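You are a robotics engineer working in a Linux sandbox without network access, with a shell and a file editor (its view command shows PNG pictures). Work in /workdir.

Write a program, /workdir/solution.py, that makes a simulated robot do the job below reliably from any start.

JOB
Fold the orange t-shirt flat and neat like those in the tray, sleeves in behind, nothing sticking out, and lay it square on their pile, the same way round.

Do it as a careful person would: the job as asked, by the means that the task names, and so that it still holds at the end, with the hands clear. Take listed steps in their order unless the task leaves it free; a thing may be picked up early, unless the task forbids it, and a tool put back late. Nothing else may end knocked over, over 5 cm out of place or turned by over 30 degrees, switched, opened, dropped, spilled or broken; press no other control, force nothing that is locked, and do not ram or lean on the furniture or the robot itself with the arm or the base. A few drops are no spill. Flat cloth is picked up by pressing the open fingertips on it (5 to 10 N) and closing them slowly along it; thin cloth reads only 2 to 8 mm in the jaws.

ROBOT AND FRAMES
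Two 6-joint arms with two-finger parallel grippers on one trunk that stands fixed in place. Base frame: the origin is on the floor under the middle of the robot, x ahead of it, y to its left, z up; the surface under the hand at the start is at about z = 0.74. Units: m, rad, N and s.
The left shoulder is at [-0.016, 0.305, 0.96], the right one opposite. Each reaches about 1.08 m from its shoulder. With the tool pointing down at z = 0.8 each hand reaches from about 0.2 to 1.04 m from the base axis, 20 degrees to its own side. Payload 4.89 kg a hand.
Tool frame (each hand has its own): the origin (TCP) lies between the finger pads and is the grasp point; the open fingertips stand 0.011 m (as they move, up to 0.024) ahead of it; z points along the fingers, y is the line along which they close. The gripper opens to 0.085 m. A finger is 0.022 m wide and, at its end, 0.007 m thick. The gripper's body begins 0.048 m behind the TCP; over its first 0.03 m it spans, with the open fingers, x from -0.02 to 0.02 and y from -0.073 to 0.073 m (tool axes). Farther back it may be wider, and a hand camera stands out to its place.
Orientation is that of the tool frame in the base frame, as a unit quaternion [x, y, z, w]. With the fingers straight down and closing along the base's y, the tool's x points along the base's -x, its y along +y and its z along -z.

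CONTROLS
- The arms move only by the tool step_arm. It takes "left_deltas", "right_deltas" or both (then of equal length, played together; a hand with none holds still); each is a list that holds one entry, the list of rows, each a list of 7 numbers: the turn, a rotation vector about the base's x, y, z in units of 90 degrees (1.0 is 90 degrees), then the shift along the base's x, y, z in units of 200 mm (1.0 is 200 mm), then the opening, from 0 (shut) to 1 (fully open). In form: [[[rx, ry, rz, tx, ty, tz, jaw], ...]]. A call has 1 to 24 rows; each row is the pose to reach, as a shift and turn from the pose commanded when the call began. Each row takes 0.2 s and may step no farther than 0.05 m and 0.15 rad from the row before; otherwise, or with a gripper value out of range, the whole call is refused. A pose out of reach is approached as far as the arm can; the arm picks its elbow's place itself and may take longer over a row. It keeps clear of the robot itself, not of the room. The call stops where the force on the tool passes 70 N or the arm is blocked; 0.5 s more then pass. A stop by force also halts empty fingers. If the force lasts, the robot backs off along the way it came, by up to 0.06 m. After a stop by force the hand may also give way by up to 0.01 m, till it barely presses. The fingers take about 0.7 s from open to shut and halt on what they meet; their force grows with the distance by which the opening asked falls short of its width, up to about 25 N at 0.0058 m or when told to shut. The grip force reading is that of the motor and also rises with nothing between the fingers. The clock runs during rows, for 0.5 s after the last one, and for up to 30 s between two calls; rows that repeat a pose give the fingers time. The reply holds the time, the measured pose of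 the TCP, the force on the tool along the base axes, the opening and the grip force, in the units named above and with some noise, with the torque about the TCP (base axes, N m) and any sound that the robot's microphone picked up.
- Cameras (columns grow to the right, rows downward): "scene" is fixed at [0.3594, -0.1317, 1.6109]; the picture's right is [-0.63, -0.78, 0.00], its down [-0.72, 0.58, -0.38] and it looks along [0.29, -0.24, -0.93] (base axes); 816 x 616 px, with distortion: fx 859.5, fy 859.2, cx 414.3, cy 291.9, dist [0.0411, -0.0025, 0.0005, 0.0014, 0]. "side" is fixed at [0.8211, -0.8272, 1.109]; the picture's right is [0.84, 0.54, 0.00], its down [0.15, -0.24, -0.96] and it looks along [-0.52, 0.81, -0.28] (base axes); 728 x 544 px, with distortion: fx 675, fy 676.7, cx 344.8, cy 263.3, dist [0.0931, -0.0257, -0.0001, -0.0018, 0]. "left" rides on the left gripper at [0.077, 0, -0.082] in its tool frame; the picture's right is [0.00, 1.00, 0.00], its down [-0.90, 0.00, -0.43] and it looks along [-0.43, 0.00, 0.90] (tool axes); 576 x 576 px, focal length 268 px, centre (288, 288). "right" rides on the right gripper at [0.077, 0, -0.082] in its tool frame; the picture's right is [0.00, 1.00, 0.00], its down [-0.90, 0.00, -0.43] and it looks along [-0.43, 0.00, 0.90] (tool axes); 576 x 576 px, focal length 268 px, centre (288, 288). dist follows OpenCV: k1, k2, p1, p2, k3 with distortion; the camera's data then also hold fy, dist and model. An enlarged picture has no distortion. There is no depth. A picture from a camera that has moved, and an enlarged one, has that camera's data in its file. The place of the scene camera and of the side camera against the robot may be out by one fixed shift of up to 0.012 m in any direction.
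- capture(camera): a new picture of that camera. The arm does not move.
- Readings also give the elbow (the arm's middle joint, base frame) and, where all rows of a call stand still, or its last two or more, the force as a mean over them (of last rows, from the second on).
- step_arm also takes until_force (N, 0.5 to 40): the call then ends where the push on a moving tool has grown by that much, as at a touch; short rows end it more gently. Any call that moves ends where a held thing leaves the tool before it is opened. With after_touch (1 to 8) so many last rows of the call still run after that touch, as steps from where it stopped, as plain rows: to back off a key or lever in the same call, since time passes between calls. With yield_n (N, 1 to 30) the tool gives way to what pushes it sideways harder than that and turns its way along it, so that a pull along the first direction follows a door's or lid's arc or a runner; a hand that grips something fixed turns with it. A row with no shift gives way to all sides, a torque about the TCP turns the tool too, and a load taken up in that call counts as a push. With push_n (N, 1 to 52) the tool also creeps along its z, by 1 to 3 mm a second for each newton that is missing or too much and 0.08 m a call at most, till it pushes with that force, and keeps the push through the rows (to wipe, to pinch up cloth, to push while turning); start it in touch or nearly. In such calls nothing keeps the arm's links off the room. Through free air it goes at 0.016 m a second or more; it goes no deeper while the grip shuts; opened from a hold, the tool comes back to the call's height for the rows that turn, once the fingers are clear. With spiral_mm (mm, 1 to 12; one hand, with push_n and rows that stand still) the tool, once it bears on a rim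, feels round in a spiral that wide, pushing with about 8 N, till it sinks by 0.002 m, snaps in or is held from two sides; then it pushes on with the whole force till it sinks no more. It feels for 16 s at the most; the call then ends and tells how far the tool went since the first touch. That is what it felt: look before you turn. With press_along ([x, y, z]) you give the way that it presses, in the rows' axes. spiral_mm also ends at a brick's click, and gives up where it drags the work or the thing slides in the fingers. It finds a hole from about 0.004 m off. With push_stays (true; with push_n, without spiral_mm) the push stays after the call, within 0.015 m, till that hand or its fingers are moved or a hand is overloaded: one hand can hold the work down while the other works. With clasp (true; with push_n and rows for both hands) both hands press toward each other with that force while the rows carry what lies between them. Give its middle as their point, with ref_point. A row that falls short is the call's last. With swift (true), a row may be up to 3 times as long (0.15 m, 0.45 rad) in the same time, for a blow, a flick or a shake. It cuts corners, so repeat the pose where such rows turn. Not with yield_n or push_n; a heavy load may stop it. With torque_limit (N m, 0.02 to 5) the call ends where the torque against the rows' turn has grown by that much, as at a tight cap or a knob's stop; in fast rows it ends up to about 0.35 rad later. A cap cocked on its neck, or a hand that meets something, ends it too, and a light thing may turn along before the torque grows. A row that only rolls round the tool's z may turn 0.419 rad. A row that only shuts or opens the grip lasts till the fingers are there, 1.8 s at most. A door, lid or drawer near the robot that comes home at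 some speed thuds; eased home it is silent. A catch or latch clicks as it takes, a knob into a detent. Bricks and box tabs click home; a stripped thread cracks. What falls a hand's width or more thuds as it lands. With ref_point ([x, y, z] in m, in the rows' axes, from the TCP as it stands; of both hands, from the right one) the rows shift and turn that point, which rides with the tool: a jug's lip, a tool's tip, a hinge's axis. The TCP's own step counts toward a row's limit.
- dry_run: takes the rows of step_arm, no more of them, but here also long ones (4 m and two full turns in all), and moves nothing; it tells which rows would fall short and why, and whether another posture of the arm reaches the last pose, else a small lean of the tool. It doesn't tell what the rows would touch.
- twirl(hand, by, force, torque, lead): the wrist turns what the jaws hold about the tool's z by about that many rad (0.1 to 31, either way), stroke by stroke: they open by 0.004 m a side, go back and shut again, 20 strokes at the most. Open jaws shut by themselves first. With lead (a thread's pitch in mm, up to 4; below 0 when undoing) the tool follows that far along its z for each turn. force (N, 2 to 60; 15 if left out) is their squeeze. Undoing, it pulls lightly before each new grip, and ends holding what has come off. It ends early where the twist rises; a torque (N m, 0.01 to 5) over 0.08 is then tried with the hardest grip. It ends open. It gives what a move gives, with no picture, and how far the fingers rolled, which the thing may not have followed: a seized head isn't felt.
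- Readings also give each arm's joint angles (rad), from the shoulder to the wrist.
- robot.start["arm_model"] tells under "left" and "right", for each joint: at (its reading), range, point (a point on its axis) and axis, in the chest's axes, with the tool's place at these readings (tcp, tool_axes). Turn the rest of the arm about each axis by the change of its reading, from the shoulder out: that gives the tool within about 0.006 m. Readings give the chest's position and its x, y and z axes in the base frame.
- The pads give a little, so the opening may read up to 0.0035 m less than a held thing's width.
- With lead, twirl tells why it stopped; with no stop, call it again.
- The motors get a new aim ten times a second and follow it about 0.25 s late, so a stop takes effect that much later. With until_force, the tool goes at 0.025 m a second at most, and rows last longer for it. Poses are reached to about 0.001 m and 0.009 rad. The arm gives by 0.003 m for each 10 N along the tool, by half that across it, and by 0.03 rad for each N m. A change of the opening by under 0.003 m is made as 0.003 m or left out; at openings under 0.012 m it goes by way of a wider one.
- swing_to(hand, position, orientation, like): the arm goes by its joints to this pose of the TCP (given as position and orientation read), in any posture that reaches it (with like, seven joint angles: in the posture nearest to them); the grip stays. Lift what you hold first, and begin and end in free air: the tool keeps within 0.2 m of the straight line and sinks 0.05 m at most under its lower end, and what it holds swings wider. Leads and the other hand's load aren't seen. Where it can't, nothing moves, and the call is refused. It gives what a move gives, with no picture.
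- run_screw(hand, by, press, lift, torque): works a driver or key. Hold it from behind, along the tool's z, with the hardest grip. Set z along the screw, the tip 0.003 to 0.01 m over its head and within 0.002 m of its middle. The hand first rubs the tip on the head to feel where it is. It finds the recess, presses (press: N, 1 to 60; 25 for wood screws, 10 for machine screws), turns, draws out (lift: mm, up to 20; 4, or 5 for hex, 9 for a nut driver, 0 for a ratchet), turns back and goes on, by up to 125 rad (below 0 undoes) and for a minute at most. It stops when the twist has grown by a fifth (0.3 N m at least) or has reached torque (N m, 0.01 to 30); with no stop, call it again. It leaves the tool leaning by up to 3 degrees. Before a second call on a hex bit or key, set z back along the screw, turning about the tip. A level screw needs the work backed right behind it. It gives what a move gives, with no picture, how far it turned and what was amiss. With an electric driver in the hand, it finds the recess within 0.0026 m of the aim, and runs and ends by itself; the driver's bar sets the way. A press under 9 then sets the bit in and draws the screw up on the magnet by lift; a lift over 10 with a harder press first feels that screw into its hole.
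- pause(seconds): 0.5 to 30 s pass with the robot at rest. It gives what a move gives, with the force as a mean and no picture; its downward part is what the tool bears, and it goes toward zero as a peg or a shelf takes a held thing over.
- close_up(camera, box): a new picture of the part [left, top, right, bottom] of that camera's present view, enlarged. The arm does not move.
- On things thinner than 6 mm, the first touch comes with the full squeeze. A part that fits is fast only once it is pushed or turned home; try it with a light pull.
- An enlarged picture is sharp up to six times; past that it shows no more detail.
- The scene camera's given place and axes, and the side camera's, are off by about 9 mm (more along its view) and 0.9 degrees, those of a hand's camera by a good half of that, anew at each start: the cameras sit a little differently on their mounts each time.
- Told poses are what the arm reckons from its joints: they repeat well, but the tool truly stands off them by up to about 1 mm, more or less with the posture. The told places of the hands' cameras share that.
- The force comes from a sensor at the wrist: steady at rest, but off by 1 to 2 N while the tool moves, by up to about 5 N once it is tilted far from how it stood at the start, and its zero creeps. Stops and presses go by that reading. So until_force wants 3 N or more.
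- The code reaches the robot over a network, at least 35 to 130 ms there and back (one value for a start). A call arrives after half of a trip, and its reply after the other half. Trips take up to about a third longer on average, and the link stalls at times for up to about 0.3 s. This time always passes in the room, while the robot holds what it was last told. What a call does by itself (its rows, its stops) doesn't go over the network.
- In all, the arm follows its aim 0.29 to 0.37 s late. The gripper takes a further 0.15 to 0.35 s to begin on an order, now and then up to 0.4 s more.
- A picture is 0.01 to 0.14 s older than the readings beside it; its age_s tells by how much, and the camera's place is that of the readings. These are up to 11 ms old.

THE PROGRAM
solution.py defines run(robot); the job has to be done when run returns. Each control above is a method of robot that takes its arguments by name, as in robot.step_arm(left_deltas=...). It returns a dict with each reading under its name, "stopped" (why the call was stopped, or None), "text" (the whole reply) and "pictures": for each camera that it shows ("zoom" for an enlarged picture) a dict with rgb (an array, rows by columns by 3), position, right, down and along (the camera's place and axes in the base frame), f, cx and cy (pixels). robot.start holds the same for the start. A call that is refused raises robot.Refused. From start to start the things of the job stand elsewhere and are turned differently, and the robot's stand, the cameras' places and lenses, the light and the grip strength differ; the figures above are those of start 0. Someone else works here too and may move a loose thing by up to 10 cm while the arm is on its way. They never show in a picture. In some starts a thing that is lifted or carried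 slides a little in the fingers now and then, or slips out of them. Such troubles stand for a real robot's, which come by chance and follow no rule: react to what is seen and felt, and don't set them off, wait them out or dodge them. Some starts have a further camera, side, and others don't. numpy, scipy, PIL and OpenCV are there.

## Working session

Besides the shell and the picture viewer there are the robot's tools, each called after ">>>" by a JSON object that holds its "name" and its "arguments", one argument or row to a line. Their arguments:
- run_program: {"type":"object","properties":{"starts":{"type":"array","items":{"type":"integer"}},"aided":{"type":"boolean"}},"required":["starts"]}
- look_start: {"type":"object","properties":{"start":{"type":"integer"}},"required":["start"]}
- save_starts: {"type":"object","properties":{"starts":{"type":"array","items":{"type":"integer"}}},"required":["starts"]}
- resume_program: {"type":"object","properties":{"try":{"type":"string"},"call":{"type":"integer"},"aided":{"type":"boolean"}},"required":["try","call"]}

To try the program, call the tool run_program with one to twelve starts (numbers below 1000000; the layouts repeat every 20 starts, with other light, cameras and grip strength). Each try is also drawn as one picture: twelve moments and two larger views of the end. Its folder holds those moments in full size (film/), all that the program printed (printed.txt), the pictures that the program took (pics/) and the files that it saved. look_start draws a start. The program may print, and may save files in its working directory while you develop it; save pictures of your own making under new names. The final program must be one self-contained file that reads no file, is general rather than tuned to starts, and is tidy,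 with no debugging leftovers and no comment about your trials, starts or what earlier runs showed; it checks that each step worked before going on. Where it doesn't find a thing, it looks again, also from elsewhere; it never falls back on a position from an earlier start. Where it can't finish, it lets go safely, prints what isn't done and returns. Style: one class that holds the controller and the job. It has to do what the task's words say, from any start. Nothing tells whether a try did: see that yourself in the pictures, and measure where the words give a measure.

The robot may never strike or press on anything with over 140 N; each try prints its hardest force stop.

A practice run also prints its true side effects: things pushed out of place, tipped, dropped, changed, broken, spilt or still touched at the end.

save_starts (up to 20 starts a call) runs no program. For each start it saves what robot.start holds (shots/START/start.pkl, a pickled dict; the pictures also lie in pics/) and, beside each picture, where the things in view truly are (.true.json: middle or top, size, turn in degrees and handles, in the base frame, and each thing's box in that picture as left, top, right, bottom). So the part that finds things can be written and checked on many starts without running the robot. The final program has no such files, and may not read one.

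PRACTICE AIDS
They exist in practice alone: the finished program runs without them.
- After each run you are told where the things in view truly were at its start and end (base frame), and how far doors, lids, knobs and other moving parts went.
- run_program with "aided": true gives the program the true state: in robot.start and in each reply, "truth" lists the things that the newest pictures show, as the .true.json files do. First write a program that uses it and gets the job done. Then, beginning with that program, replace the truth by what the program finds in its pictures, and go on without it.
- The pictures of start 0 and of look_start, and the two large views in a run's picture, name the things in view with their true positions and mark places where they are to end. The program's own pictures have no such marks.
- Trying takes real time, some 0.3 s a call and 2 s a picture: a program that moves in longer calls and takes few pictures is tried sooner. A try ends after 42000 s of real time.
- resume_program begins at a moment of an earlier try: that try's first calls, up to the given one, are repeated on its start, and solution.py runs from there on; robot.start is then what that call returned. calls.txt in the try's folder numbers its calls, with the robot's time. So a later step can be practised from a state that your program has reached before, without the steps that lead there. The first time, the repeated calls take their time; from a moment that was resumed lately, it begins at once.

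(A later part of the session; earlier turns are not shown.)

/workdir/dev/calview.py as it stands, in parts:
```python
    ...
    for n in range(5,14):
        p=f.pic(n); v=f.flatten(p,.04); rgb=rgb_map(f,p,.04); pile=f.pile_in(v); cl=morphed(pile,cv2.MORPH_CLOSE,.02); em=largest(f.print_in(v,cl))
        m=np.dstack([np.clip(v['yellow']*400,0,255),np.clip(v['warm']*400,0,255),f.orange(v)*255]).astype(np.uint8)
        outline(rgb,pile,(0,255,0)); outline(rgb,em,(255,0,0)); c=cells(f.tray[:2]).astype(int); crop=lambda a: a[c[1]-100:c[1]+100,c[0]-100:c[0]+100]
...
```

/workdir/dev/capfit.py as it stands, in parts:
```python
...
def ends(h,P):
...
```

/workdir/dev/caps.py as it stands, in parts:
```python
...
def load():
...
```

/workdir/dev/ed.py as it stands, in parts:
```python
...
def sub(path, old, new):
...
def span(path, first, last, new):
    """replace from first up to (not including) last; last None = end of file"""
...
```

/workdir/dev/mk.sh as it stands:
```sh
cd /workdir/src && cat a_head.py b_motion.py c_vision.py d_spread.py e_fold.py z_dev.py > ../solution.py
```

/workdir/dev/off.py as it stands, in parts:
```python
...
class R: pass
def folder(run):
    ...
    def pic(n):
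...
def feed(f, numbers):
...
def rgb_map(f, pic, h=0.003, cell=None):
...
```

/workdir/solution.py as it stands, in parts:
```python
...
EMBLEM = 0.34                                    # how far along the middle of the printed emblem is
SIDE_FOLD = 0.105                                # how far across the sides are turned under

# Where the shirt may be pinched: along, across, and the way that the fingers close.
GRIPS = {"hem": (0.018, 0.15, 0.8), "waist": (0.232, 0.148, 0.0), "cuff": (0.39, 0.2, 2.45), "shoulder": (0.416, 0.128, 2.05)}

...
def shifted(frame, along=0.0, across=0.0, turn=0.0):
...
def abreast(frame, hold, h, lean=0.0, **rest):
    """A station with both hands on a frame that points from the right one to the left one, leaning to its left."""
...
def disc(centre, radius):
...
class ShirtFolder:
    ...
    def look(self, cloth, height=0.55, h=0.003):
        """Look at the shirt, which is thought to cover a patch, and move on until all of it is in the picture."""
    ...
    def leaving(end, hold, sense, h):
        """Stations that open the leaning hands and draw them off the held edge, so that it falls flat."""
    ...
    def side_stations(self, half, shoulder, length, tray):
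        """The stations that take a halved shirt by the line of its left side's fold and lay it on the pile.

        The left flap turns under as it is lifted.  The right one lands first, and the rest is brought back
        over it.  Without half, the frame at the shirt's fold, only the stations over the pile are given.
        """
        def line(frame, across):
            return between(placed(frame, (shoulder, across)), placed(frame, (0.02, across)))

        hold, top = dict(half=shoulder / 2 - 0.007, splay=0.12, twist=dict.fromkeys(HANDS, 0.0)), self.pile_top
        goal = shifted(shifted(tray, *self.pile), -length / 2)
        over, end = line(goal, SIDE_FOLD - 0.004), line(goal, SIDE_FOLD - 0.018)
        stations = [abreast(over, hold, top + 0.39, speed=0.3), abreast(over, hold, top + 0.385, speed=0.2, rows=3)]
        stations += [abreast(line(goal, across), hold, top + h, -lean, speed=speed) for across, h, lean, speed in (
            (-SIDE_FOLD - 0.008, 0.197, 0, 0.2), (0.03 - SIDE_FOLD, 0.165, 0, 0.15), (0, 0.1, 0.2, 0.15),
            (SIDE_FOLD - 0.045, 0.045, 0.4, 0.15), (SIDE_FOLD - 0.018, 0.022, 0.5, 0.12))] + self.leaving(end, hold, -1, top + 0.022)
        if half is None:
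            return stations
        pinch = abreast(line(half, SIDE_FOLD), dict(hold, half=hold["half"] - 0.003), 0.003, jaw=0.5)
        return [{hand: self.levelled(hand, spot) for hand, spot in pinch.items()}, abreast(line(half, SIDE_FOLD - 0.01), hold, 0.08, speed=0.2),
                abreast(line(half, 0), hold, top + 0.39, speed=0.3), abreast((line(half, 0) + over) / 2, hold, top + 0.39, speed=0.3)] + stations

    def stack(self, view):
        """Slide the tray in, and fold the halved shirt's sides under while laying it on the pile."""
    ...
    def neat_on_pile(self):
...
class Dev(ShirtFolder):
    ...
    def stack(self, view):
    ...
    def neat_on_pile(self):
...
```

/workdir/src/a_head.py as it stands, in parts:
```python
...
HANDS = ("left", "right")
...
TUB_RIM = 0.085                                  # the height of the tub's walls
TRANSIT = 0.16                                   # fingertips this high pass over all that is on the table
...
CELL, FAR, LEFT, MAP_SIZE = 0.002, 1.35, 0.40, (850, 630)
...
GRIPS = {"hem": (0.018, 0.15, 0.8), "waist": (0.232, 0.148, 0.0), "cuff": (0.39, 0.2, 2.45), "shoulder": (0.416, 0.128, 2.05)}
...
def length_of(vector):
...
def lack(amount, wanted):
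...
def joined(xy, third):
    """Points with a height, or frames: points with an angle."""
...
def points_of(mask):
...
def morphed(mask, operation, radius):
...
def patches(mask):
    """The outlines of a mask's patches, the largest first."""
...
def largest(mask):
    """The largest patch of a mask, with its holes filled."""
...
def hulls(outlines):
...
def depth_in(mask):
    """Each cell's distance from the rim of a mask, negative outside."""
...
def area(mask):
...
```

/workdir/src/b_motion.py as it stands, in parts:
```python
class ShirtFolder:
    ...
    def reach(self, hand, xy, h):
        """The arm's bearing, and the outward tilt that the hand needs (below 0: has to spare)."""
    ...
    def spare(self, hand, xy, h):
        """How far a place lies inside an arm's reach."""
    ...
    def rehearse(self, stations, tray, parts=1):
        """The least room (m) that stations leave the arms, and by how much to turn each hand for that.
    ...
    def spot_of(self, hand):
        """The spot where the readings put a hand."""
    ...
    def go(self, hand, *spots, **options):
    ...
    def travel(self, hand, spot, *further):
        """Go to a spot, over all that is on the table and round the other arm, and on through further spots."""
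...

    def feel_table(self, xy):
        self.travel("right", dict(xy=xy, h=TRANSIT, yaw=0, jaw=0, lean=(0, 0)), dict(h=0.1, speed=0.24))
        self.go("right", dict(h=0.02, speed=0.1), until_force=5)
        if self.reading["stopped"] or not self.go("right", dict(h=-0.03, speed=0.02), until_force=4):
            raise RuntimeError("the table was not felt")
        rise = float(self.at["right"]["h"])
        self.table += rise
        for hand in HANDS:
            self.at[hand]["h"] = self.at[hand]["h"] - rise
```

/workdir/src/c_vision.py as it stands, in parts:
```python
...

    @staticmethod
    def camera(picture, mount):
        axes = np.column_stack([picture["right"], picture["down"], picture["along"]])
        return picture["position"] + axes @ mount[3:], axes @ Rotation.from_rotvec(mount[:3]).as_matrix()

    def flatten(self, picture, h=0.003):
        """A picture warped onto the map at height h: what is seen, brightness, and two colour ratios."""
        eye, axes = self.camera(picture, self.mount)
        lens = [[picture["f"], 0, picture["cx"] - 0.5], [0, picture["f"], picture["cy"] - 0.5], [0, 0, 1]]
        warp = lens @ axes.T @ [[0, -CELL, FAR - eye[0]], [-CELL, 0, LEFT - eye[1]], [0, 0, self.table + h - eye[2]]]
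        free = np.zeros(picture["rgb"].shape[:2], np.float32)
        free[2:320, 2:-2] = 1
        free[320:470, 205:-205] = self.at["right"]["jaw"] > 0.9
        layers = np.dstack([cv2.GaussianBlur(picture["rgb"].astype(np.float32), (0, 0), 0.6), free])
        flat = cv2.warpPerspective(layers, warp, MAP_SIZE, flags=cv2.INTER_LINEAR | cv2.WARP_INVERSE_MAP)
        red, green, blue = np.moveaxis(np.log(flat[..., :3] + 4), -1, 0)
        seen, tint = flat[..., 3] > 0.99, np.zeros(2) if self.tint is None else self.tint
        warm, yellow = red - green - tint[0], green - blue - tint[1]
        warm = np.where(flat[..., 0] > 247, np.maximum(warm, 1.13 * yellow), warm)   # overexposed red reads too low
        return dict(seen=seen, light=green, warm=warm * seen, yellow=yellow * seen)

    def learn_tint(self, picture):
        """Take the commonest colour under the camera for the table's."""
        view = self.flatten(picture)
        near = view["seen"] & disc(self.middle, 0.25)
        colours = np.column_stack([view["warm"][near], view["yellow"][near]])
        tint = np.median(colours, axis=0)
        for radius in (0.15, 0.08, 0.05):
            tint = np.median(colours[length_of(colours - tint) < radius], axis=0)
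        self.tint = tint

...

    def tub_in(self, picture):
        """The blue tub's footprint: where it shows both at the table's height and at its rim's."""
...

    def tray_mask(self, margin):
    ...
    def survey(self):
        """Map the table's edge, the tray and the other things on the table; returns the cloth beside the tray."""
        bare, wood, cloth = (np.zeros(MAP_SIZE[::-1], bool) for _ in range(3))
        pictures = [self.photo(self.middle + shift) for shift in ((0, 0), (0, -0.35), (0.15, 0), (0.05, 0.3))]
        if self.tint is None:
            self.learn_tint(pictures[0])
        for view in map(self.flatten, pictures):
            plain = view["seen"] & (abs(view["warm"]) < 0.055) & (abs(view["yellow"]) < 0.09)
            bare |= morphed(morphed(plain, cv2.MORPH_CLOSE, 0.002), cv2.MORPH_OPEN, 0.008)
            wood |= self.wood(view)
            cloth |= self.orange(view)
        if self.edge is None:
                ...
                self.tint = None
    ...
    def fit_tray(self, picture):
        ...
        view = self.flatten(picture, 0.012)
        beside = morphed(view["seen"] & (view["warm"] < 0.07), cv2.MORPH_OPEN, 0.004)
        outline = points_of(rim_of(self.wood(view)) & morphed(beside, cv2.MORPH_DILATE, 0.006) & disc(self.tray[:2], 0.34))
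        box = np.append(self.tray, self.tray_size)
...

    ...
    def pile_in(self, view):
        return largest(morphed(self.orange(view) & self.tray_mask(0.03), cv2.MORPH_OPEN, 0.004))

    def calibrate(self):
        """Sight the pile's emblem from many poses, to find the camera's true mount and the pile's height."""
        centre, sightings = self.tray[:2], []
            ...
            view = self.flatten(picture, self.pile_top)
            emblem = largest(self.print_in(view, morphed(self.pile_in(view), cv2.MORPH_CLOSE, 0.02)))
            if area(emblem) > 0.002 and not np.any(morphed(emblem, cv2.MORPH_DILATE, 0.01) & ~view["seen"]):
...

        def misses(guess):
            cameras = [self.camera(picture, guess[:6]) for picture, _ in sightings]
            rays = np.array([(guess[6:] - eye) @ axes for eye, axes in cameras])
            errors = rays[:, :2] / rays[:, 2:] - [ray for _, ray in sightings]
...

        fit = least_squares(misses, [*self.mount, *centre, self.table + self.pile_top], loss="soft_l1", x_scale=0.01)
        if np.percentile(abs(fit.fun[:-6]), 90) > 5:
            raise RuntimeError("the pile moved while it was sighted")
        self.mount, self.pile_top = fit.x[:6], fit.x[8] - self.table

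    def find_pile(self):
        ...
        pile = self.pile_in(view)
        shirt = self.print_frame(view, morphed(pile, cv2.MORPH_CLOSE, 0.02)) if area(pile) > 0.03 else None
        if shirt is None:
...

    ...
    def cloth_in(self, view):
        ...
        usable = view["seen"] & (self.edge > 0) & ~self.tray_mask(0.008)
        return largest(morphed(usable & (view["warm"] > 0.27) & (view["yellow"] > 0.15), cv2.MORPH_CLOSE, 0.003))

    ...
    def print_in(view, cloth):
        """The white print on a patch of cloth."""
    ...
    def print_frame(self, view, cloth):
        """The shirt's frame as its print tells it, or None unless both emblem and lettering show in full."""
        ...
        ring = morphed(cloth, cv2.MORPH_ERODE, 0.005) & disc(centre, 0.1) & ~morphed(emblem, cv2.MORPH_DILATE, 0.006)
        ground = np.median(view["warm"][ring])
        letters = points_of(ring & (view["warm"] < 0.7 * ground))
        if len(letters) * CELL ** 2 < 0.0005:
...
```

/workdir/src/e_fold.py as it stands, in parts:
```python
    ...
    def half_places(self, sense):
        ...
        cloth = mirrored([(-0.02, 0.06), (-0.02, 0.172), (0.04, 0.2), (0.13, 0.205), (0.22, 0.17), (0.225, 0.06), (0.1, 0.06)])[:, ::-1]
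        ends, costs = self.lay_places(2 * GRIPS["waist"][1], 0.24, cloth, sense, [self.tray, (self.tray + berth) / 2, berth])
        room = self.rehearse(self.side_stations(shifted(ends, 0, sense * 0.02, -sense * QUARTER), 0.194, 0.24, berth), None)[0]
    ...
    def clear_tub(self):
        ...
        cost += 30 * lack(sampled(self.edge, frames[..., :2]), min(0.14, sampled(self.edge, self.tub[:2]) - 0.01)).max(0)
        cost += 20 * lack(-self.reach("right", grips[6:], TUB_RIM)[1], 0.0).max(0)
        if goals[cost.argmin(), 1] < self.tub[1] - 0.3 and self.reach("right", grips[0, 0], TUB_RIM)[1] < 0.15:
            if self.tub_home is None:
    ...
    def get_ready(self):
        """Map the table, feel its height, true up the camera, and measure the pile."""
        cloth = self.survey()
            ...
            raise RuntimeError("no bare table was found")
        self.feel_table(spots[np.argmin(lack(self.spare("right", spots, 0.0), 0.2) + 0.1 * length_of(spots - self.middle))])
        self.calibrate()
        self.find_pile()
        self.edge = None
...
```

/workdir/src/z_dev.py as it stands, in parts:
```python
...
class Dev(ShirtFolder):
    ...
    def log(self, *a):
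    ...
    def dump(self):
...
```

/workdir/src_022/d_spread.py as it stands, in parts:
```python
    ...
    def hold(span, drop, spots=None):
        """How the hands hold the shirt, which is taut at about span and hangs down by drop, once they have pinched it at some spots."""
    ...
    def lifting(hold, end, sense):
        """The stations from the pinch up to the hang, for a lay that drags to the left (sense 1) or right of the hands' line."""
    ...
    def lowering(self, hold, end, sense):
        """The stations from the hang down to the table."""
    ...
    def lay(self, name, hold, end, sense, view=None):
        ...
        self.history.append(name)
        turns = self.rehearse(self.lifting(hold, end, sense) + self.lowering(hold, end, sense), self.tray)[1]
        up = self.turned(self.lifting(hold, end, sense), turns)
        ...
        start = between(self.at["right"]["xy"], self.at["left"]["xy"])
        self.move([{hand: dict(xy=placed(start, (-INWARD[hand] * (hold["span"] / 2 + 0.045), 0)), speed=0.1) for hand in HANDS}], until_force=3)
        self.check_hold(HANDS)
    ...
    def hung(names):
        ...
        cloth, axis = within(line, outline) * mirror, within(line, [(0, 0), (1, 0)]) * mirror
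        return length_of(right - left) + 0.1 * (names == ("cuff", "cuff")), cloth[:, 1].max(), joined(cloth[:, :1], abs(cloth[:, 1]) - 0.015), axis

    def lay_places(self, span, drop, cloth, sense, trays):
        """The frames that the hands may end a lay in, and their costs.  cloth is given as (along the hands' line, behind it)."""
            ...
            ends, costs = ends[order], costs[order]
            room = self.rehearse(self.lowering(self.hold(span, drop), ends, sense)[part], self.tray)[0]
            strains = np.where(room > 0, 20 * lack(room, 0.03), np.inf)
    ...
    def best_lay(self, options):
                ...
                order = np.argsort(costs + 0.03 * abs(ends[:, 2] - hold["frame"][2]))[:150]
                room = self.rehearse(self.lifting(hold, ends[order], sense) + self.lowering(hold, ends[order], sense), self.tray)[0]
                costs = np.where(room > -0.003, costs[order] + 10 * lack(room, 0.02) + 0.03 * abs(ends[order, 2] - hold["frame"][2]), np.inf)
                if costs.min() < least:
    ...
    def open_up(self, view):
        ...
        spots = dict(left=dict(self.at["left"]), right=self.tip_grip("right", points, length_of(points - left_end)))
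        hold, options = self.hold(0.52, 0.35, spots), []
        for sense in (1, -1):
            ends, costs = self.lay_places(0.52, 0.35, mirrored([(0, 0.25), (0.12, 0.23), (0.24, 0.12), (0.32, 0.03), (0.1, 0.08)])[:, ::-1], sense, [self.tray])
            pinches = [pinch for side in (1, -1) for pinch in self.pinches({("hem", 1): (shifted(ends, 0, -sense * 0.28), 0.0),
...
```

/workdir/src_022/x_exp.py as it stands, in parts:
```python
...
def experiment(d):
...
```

```bash
cd /workdir && PYTHONPATH=dev python3 - <<'EOF'
from ed import *
span(C, '''        """A picture warped onto the map at height h''', '        eye, axes = self.camera(picture, self.mount)\n        lens', '''        """A picture warped onto the map at height h: what is seen, its brightness, and colour ratios taken against the table's."""
''')
span(C, '        warm, yellow = red - green - tint[0]', '    def learn_tint', '''        warm, yellow = (red - green - tint[0]) * seen, (green - blue - tint[1]) * seen
        tone = (warm + yellow) / 2
        orange = tone + 0.185 * (flat[..., 0] / 255) ** 3 > 0.495   # glare pales both the cloth and the tray's wood
        return dict(seen=seen, light=green, warm=warm, yellow=yellow, tone=tone, orange=orange)

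''')
span(C, '''    @staticmethod
    def orange(view):''', '    def tub_in', '''    @staticmethod
    def wood(view):
        return morphed((view["warm"] > 0) & (view["yellow"] > 0.14) & ~view["orange"], cv2.MORPH_OPEN, 0.004)

    @staticmethod
    def bare(view):
        return view["seen"] & (abs(view["warm"]) < 0.055) & (abs(view["yellow"]) < 0.09)

''')
sub(C, '''            plain = view["seen"] & (abs(view["warm"]) < 0.055) & (abs(view["yellow"]) < 0.09)
            bare |= morphed(morphed(plain, cv2.MORPH_CLOSE, 0.002), cv2.MORPH_OPEN, 0.008)
''', '''            bare |= morphed(morphed(self.bare(view), cv2.MORPH_CLOSE, 0.002), cv2.MORPH_OPEN, 0.008)
''')
sub(C, 'cloth |= self.orange(view)', 'cloth |= view["orange"]')
sub(C, '''        beside = morphed(view["seen"] & (view["warm"] < 0.07), cv2.MORPH_OPEN, 0.004)
''', '''        beside = morphed(view["seen"] & (view["yellow"] < 0.09), cv2.MORPH_OPEN, 0.004)
''')
sub(C, '''        return largest(morphed(self.orange(view) & self.tray_mask(0.03), cv2.MORPH_OPEN, 0.004))''',
 '''        orange = morphed(morphed(view["orange"], cv2.MORPH_CLOSE, 0.002) & self.tray_mask(0.06), cv2.MORPH_OPEN, 0.004)
        return largest(morphed(orange, cv2.MORPH_CLOSE, 0.02))''')
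sub(C, 'self.print_in(view, morphed(self.pile_in(view), cv2.MORPH_CLOSE, 0.02))', 'self.print_in(view, hulls(patches(self.pile_in(view))))')
sub(C, 'self.print_frame(view, morphed(pile, cv2.MORPH_CLOSE, 0.02)) if area(pile) > 0.03 else None', 'self.print_frame(view, pile)')
sub(C, '(view["warm"] > 0.27) & (view["yellow"] > 0.15)', '(view["tone"] > 0.22) & (view["yellow"] > 0.15)')
sub(C, '''        ground = np.median(view["warm"][ring])
        letters = points_of(ring & (view["warm"] < 0.7 * ground))''', '''        letters = points_of(ring & (view["tone"] < 0.7 * np.median(view["tone"][ring])))''')
sub(C, '''to find the camera's true mount and the pile's height."""''', '''to find the camera's true mount."""''')
sub(C, '''            rays = np.array([(guess[6:] - eye) @ axes for eye, axes in cameras])''', '''            rays = np.array([(joined(guess[6:], self.table + self.pile_top) - eye) @ axes for eye, axes in cameras])''')
sub(C, '[*self.mount, *centre, self.table + self.pile_top], loss', '[*self.mount, *centre], loss')
sub(C, '''        self.mount, self.pile_top = fit.x[:6], fit.x[8] - self.table''', '''        self.mount = fit.x[:6]''')
span(B, '    def feel_table(self, xy):', None, '''    def touch(self, xy):
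        """Feel how high something is with the right hand's shut fingertips."""
        self.travel("right", dict(xy=xy, h=TRANSIT, yaw=0, jaw=0, lean=(0, 0)), dict(h=0.11, speed=0.24))
        if self.go("right", dict(h=-0.03, speed=0.1), until_force=4):
            first = float(self.at["right"]["h"])
            self.go("right", dict(h=first + 0.008, speed=0.1))
            if self.go("right", dict(h=first - 0.012, speed=0.015), until_force=3):
                height = float(self.at["right"]["h"])
                self.go("right", dict(h=TRANSIT, speed=0.24), dict(jaw=1.0))
                return height
        raise RuntimeError("nothing was felt under the hand")

''')
sub(E, '''        self.feel_table(spots[np.argmin(lack(self.spare("right", spots, 0.0), 0.2) + 0.1 * length_of(spots - self.middle))])
        self.calibrate()
''', '''        self.table += self.touch(spots[np.argmin(lack(self.spare("right", spots, 0.0), 0.2) + 0.1 * length_of(spots - self.middle))])
        self.at = {hand: self.spot_of(hand) for hand in HANDS}
        self.pile_top = self.touch(self.tray[:2])
        self.calibrate()
''')
sub(E, '''"""Map the table, feel its height, true up the camera, and measure the pile."""''', '''"""Map the table, feel its height and the pile's, true up the camera, and measure the pile."""''')
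EOF
sh dev/mk.sh; cd dev; sed -i 's/f.orange(v)/v["orange"]/; s/cl=morphed(pile,cv2.MORPH_CLOSE,.02)/cl=hulls(patches(pile))/' calview.py; python3 calview.py 028_start318 028_start314 028_start340 >/dev/null; python3 - <<'EOF'
from off import *
globals().update({k: v for k, v in vars(S).items() if not k.startswith('__')})
f=folder('028_start307'); f.tray=f.meta[14]['tray']; f.tray_size=np.array([.32,.27]); feed(f,[15,16,17,18]); c=f.survey()
im=np.zeros((*MAP_SIZE[::-1],3),np.uint8); im[f.edge>0]=200; im[f.room<0]=(255,100,0); im[c]=(0,0,255); im[f.tray_mask(0)]=(0,180,220)
cv2.imwrite('/workdir/view/b.png',np.hstack([im,rgb_map(f,f.pic(16))])); print(points_of(f.edge>0).max(0))
EOF
```

```text
[1.226 0.17 ]
```

View /workdir/view/a.png

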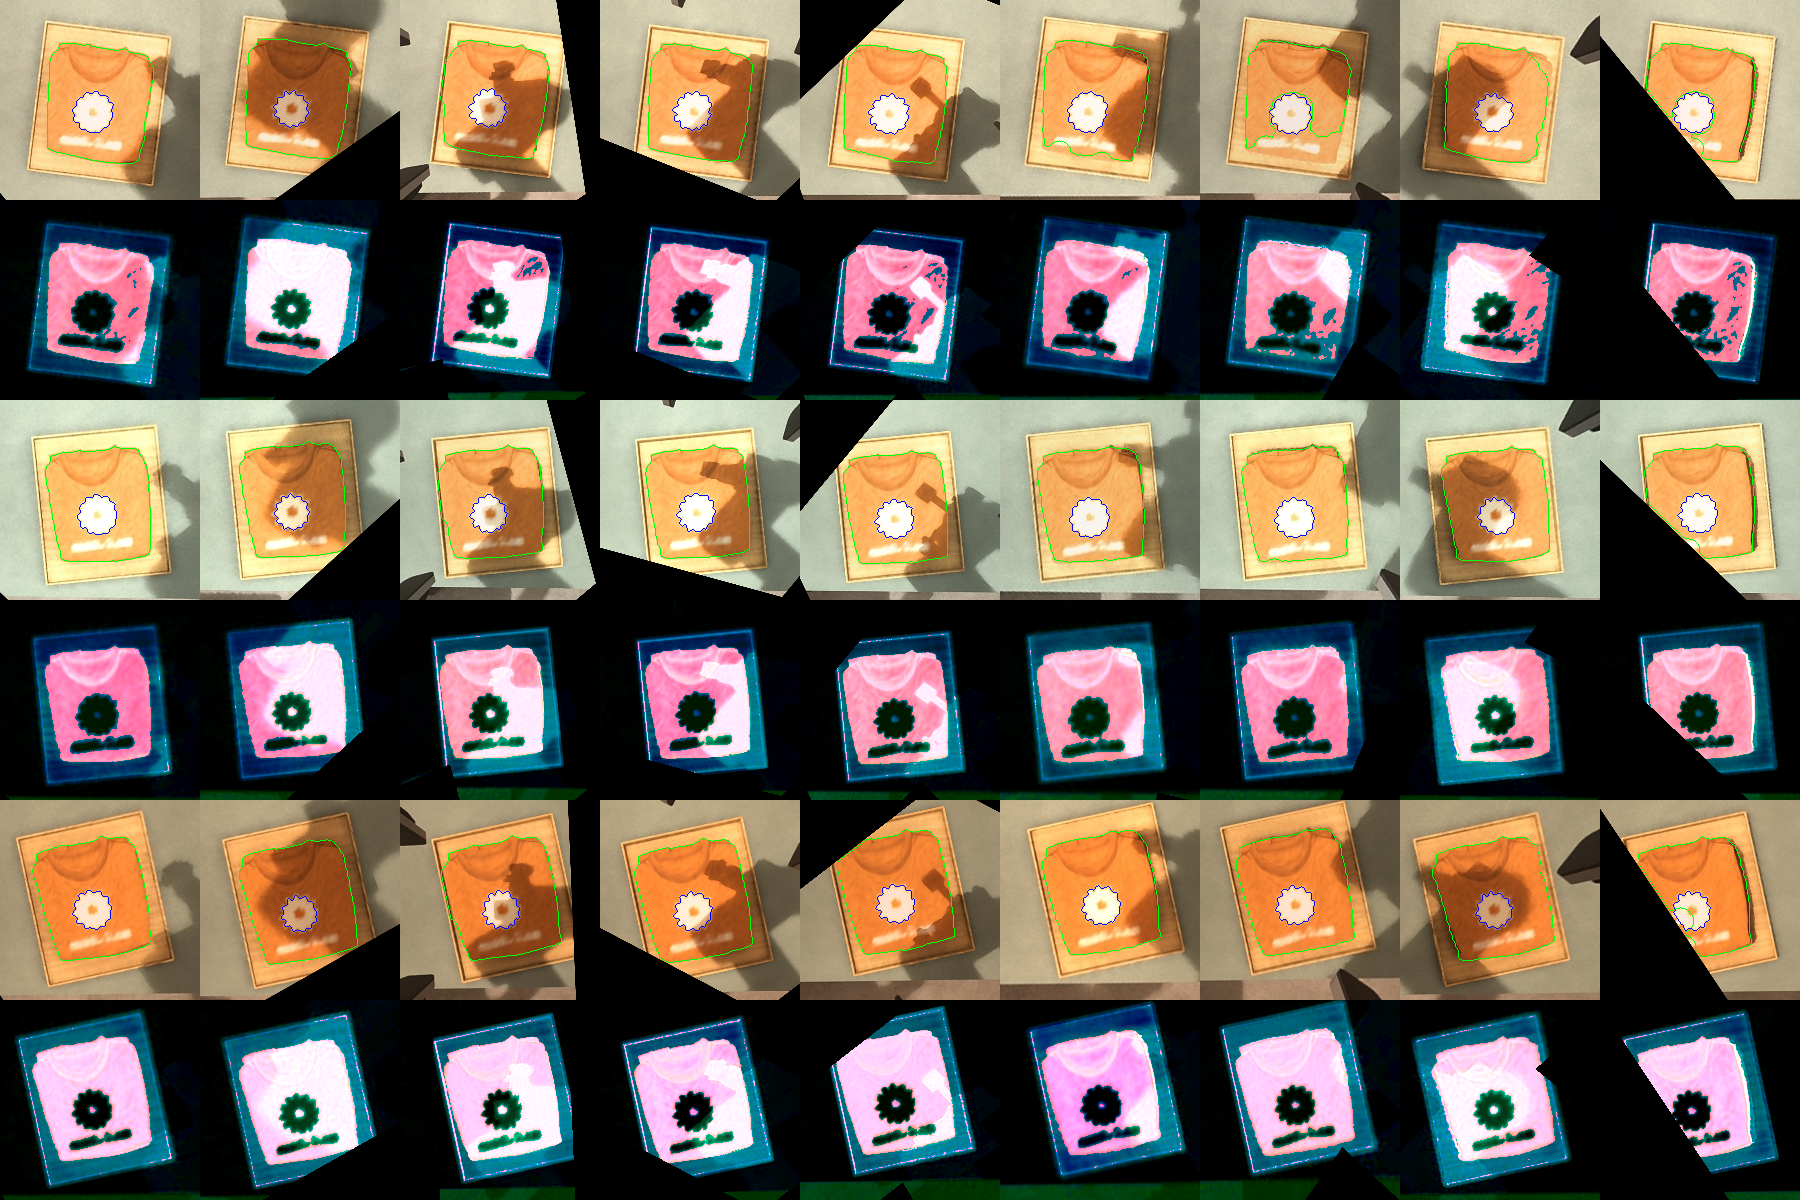

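View /workdir/view/b.png

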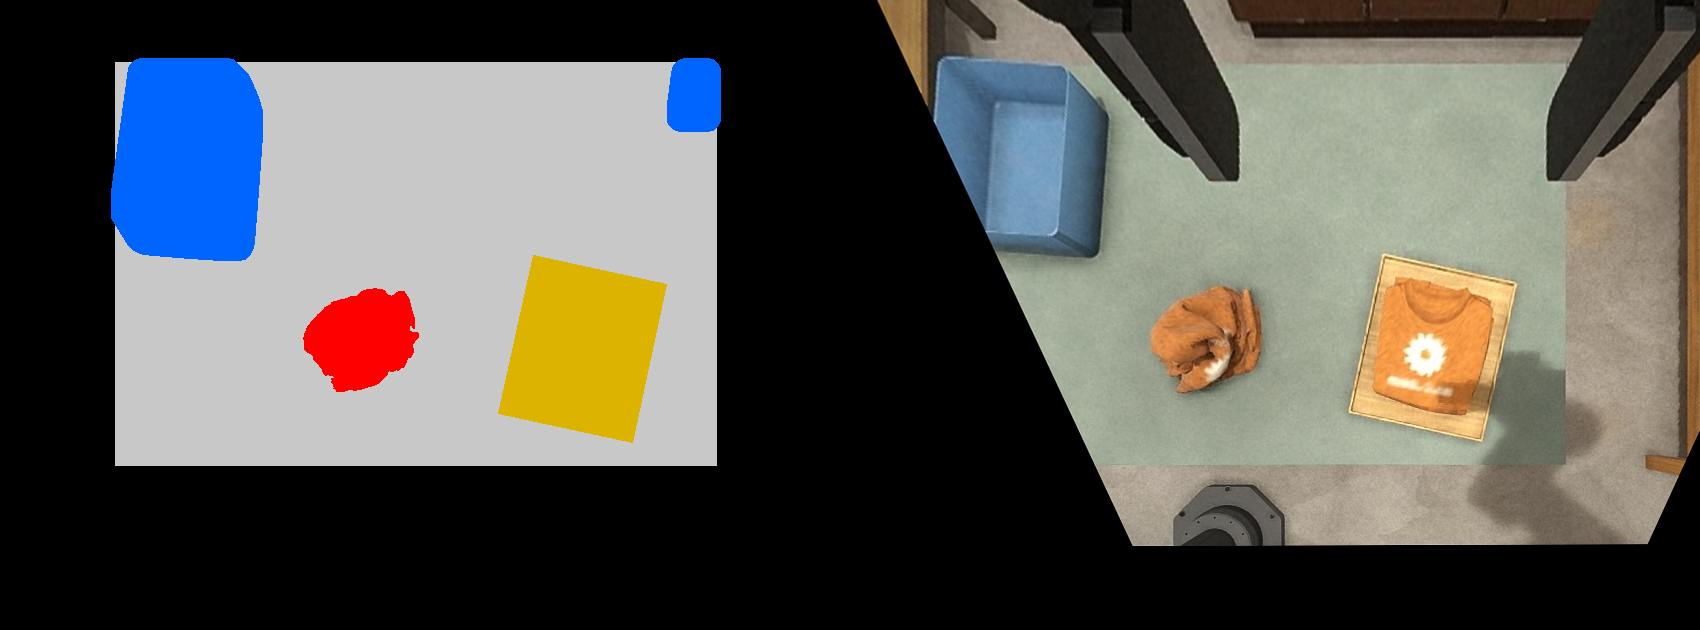

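```bash
cd /workdir && PYTHONPATH=dev python3 - <<'EOF'
from ed import *
sub(C, '((0, 0), (0, -0.35), (0.15, 0), (0.05, 0.3))', '((0, 0), (0, -0.35), (0.2, -0.5), (0.15, 0), (0.05, 0.3))')
sub(E, '''cost += 20 * lack(-self.reach("right", grips[6:], TUB_RIM)[1], 0.0).max(0)''', '''cost += 20 * lack(0.05, self.reach("right", grips[6:], TUB_RIM)[1]).max(0)''')
sub(E, '''if goals[cost.argmin(), 1] < self.tub[1] - 0.3 and''', '''if goals[cost.argmin(), 1] < self.tray[1] + 0.2 and''')
sub(D, '''            room = self.rehearse(self.lowering(self.hold(span, drop), ends, sense)[part], self.tray)[0]''', '''            room = self.rehearse(self.lowering(self.hold(span, drop), ends, sense)[part], self.tray)[0]''')
sub(D, '''                room = self.rehearse(self.lifting(hold, ends[order], sense) + self.lowering(hold, ends[order], sense), self.tray)[0]
                costs = np.where(room > -0.003,''', '''                room = self.rehearse(self.lifting(hold, ends[order], sense) + self.lowering(hold, ends[order], sense), self.tray, 2)[0]
                costs = np.where(room > 0,''')
sub(D, '''        turns = self.rehearse(self.lifting(hold, end, sense) + self.lowering(hold, end, sense), self.tray)[1]''', '''        turns = self.rehearse(self.lifting(hold, end, sense) + self.lowering(hold, end, sense), self.tray, 2)[1]''')
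sub(D, '''return length_of(right - left) + 0.1 * (names == ("cuff", "cuff")), ''', '''return length_of(right - left) + (0.12 if names == ("cuff", "cuff") else 0.015), ''')
sub(D, '''self.lay_places(2 * GRIPS["waist"][1], 0.24''', '''XX''') if 0 else None
sub(E, '''self.lay_places(2 * GRIPS["waist"][1], 0.24''', '''self.lay_places(2 * GRIPS["waist"][1] + 0.015, 0.24''')
sub(D, '''hold, options = self.hold(0.52, 0.35, spots), []''', '''hold, options = self.hold(0.55, 0.35, spots), []''')
sub(D, '''self.lay_places(0.52, 0.35,''', '''self.lay_places(0.55, 0.35,''')
sub(D, '''(hold["span"] / 2 + 0.045)''', '''(hold["span"] / 2 + 0.035)''')
EOF
cat > dev/resume.py <<'EOF'

def restore(robot, run, state, cls=None):
    """A Dev for a resumed try, from a saved state of an earlier run."""
    k = int(run.split("start")[-1].split("_")[0]) % 20
    first = pickle.load(open("/workdir/shots/%d/start.pkl" % k, "rb"))
    for key in ("arm_model", "chest position"): robot.start.setdefault(key, first[key])
    robot.start["pictures"] = first["pictures"]
    for key in first:
        if key.startswith(("left_", "right_")): robot.start.setdefault(key, first[key])
    d = (cls or Dev)(robot)
    saved = pickle.load(open("/workdir/runs/%s/state%d.pkl" % (run, state), "rb")); top = saved.pop("top"); saved.pop("at"); vars(d).update(saved)
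    d.edge = None if top is None else depth_in(np.unpackbits(top)[:MAP_SIZE[0] * MAP_SIZE[1]].reshape(MAP_SIZE[::-1]) > 0)
    d.now = robot.start["time"]; d.at = {hand: d.spot_of(hand) for hand in HANDS}
    return d

def run(robot):
    d = restore(robot, *BASE)
    try: experiment(d)
    except Exception as e:
        d.log(traceback.format_exc()); print("CRASH", repr(e)[:150])
    d.dump()
EOF
grep -nE "ADVANCE|SLID|PILE|STACK" runs/022_start208/log.txt | tail -9 | cut -c1-140; grep -A14 SLID\  runs/022_start208/log.txt | head -24 | cut -c1-200; sed -n 150,172p runs/022_start208/calls.txt | cut -c1-140
```

```text
103:[ 214.1  1318] ADVANCE after call 113
124:[ 256.0  1505] ADVANCE after call 134
132:[ 265.5  1515] STACK
135:[ 268.6  1517] PILE [ 0.506 -0.727] -4.2 [0.224 0.202] ([0.507, -0.724, 0.776], -93.0) tray [ 0.507 -0.732 -0.068] [0.318 0.269] ([0.506
136:[ 268.6  1518] SLIDE [ 0.507 -0.732 -0.068] to [ 0.549 -0.45  -0.068]
142:[ 284.4  1531] SLID [ 0.546 -0.453 -0.059]
145:[ 285.6  1533] PILE [ 0.545 -0.449] -3.8 [0.226 0.202] ([0.547, -0.447, 0.776], -93.0) tray [ 0.546 -0.453 -0.058] [0.319 0.27 ] ([0.545
165:[ 320.2  1771] SLIDE [ 0.546 -0.453 -0.058] to [ 0.507 -0.732 -0.068]
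171:[ 336.7  1791] SLID [ 0.5   -0.728 -0.045]
[ 284.4  1531] SLID [ 0.546 -0.453 -0.059]
[ 285.6  1532]   #154 right_d,swift rows 2 dt 1.2  | r [0.59, -0.453, 1.184] w0.0851 F[0.3, 0.4, -0.1]
[ 285.6  1533] PIC 53 pile corners [[0.499, 0.151, 0.742], [0.602, -0.169, 0.742], [0.545, -0.203, 0.765], [0.373, 0.14, 0.749]] neck [0.56, -0.014, 0.747] open 0.5 top 0.778
[ 285.6  1533] PILE [ 0.545 -0.449] -3.8 [0.226 0.202] ([0.547, -0.447, 0.776], -93.0) tray [ 0.546 -0.453 -0.058] [0.319 0.27 ] ([0.545, -0.454, 0.747], -94.0)
[ 287.6  1534]   #156 right_d,swift rows 5 dt 2.0  | r [0.462, -0.04, 1.184] w0.0851 F[-0.2, -0.6, -0.2]
[ 289.0  1536]   #158 right_d,swift rows 3 dt 1.4  | r [0.485, 0.085, 0.924] w0.0421 F[0.1, 0.2, -0.2]
[ 289.0  1536] PIC 55 hover corners [[0.499, 0.151, 0.742], [0.602, -0.169, 0.742], [0.545, -0.203, 0.765], [0.373, 0.14, 0.749]] neck [0.56, -0.014, 0.747] open 0.5 top 0.778
[ 290.8  1537]   #160 left_de,swift rows 5 dt 1.8  | l [0.322, 0.024, 0.923] w0.0423 F[-0.2, 0.2, 1.0]
[ 291.9  1538]   #161 left_de,right_d rows 2 dt 1.1  | l [0.322, 0.024, 0.873] w0.0423 F[-0.3, 0.6, 1.7] | r [0.486, 0.085, 0.874] w0.0421 F[0.0, 0.5, -0.4]
[ 296.7  1550]   #162 left_de,right_d,until_f rows 6 dt 4.8  | l [0.322, 0.024, 0.771] w0.0423 F[-0.2, 0.2, 1.0] | r [0.486, 0.085, 0.772] w0.0421 F[0.3, 0.3, -0.1]
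[ 299.6  1589]   #163 left_de,right_d,push_n,press_a rows 11 dt 2.9  | l [0.323, 0.023, 0.768] w0.0055 F[1.8, -1.1, 8.8] | r [0.487, 0.085, 0.768] w0.0069 F[2.1, 0.0, 8.0]
[ 304.2  1650]   #164 left_de,right_d,swift rows 15 dt 4.6  | l [0.44, -0.336, 1.188] w0.0053 F[1.3, 0.8, 0.1] | r [0.624, -0.353, 1.188] w0.0060 F[-1.0, 0.2, -0.7]
[ 304.2  1650] span 0.000
[ 304.2  1652] PIC 56 hang corners [[0.661, -0.338, 1.119], [0.628, -0.344, 0.879], [0.53, -0.401, 0.814], [0.55, -0.326, 1.049]] neck [0.648, -0.365, 1.059] open 0.11 top 1.183
[ 311.7  1744]   #166 left_de,right_d rows 24 dt 7.5  | l [0.443, -0.342, 0.819] w0.0223 F[0.3, 1.5, -0.5] | r [0.624, -0.355, 0.818] w0.0232 F[0.4, 1.4, -1.4]
--
[ 336.7  1791] SLID [ 0.5   -0.728 -0.045]
150 277.2 s step_arm
151 282.7 s step_arm
152 284.4 s step_arm
153 284.5 s capture
154 285.6 s step_arm
155 285.6 s capture
156 287.6 s step_arm
157 287.6 s capture
158 289.0 s step_arm
159 289.0 s capture
160 290.8 s step_arm
161 291.9 s step_arm
162 296.7 s step_arm
163 299.6 s step_arm
164 304.2 s step_arm
165 304.2 s capture
166 311.7 s step_arm
167 314.4 s step_arm
168 316.5 s step_arm
169 318.5 s step_arm
170 318.5 s capture
171 320.2 s step_arm
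172 320.3 s capture
```

```bash
cd /workdir && PYTHONPATH=dev python3 - <<'EOF'
from ed import *
span(E, '        hold, top = dict(half=shoulder / 2 - 0.007', '        if half is None:', '''        hold, top = dict(half=shoulder / 2 - 0.007, splay=0.12, twist=dict.fromkeys(HANDS, 0.0)), self.pile_top
        goal = shifted(shifted(shifted(tray, *self.pile), 0.006, 0.002, 0.035), -length / 2)
        over, end = line(goal, 0.1), line(goal, 0.085)
        stations = [abreast(over, hold, top + 0.39, speed=0.3), abreast(over, hold, top + 0.385, speed=0.2, rows=3)]
        stations += [abreast(line(goal, across), hold, top + h, -lean, speed=speed) for across, h, lean, speed in (
            (-0.135, 0.22, 0, 0.2), (-0.097, 0.188, 0, 0.15), (-0.011, 0.111, 0.2, 0.15),
            (0.058, 0.05, 0.4, 0.15), (0.085, 0.022, 0.5, 0.12))] + self.leaving(end, hold, -1, top + 0.022)
''')
sub(A, 'SIDE_FOLD = 0.105 ', 'SIDE_FOLD = 0.1   ')
sub(A, '"waist": (0.232,', '"waist": (0.238,')
EOF
cat > dev/xstack.py <<'EOF'

def experiment(d):
    d.pile_top = 0.046; d.room = np.ones_like(d.edge); d.tray_home = d.tray; d.tray = np.array(BERTH); d.history.append("x")
    d.slide_tray = lambda goal: None; d.plan_berth = lambda cloth: None
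    d.stack(d.look(disc(np.array(CLOTH), 0.1))); d.neat_on_pile()
EOF
cat > dev/mxs.py <<'EOF'
"""build a stacking experiment: python3 dev/mxs.py run [extra file]; prints the call to resume at"""
import sys,re,os,numpy as np
tab={}
for run in sys.argv[1].split(','):
    L=open('/workdir/runs/%s/log.txt'%run).read().split('\n'); i=[k for k,l in enumerate(L) if 'STACK' in l][0]
    state=int([l for l in L[:i] if 'ADVANCE' in l][-1].split()[-1]); j=[k for k in range(i,len(L)) if 'SLID ' in L[k]][0]
    berth=[float(x) for x in L[j].split('SLID')[1].strip(' []').split()]; call=int(re.search(r'#(\d+)',L[j+1]).group(1))
    neck=eval(re.search(r'neck (\[[^\]]*\])',L[j+2]).group(1)); tab[int(run.split('start')[1])]=((run,state),berth,neck[:2]); print(run,'call',call)
os.system('sh /workdir/dev/mk.sh')
with open('/workdir/solution.py','a') as f:
    f.write(open('/workdir/dev/resume.py').read()+open('/workdir/dev/xstack.py').read()+'\nBASE,BERTH,CLOTH=%r[int(os.getcwd().split("start")[-1].split("_")[0])]\n'%tab)
    for x in sys.argv[2:]: f.write(open(x).read())
EOF
python3 dev/mxs.py 022_start208,022_start200,022_start201,022_start213,022_start205,022_start218; tail -2 solution.py
```

```text
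022_start208 call 154
022_start200 call 173
022_start201 call 133
022_start213 call 308
022_start205 call 514
022_start218 call 322

BASE,BERTH,CLOTH={208: (('022_start208', 134), [0.546, -0.453, -0.059], [0.56, -0.014]), 200: (('022_start200', 152), [0.542, -0.477, -0.149], [0.655, -0.061]), 201: (('022_start201', 112), [0.443, -0.276, -0.085], [0.88, -0.365]), 213: (('022_start213', 287), [0.705, -0.468, -0.633], [0.607, -0.066]), 205: (('022_start205', 493), [0.542, -0.416, -0.286], [0.482, -0.199]), 218: (('022_start218', 302), [0.601, -0.502, -0.486], [0.538, -0.267])}[int(os.getcwd().split("start")[-1].split("_")[0])]
```

>>> {"name": "resume_program", "arguments": {
  "try": "022_start208",
  "call": 154,
  "aided": true
}}

```text
start 208: the program ran to its end; ended at 308 s after 14 calls; force stops 0; side effects: club tray was pushed out of place; club tee is still touched; picture: runs/029_start208/film.png
truly, at the start (base frame, m): orange t-shirt middle [0.529, -0.31, 0.775], its own corners (two of the hem, then the upper outer ends) [[0.448, -0.305, 0.742], [0.524, -0.287, 0.741], [0.546, -0.408, 0.741], [0.468, -0.237, 0.743]], the middle of its top edge [0.62, -0.363, 0.741], 17% lying open; folded club shirt middle [0.507, -0.724, 0.776], turned -93.0 degrees; folded club shirt middle [0.505, -0.736, 0.755], turned -96.0 degrees; shirt tray middle [0.506, -0.731, 0.747], turned -95.0 degrees
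truly, at the end (base frame, m): orange t-shirt middle [0.447, -0.04, 0.748], its own corners (two of the hem, then the upper outer ends) [[0.507, 0.139, 0.747], [0.598, -0.16, 0.742], [0.538, -0.193, 0.767], [0.375, 0.14, 0.749]], the middle of its top edge [0.556, 0.0, 0.747], 47% lying open; wash tub middle [0.861, 0.014, 0.782], turned -95.0 degrees
CRASH RuntimeError('the left hand holds too little cloth')
```

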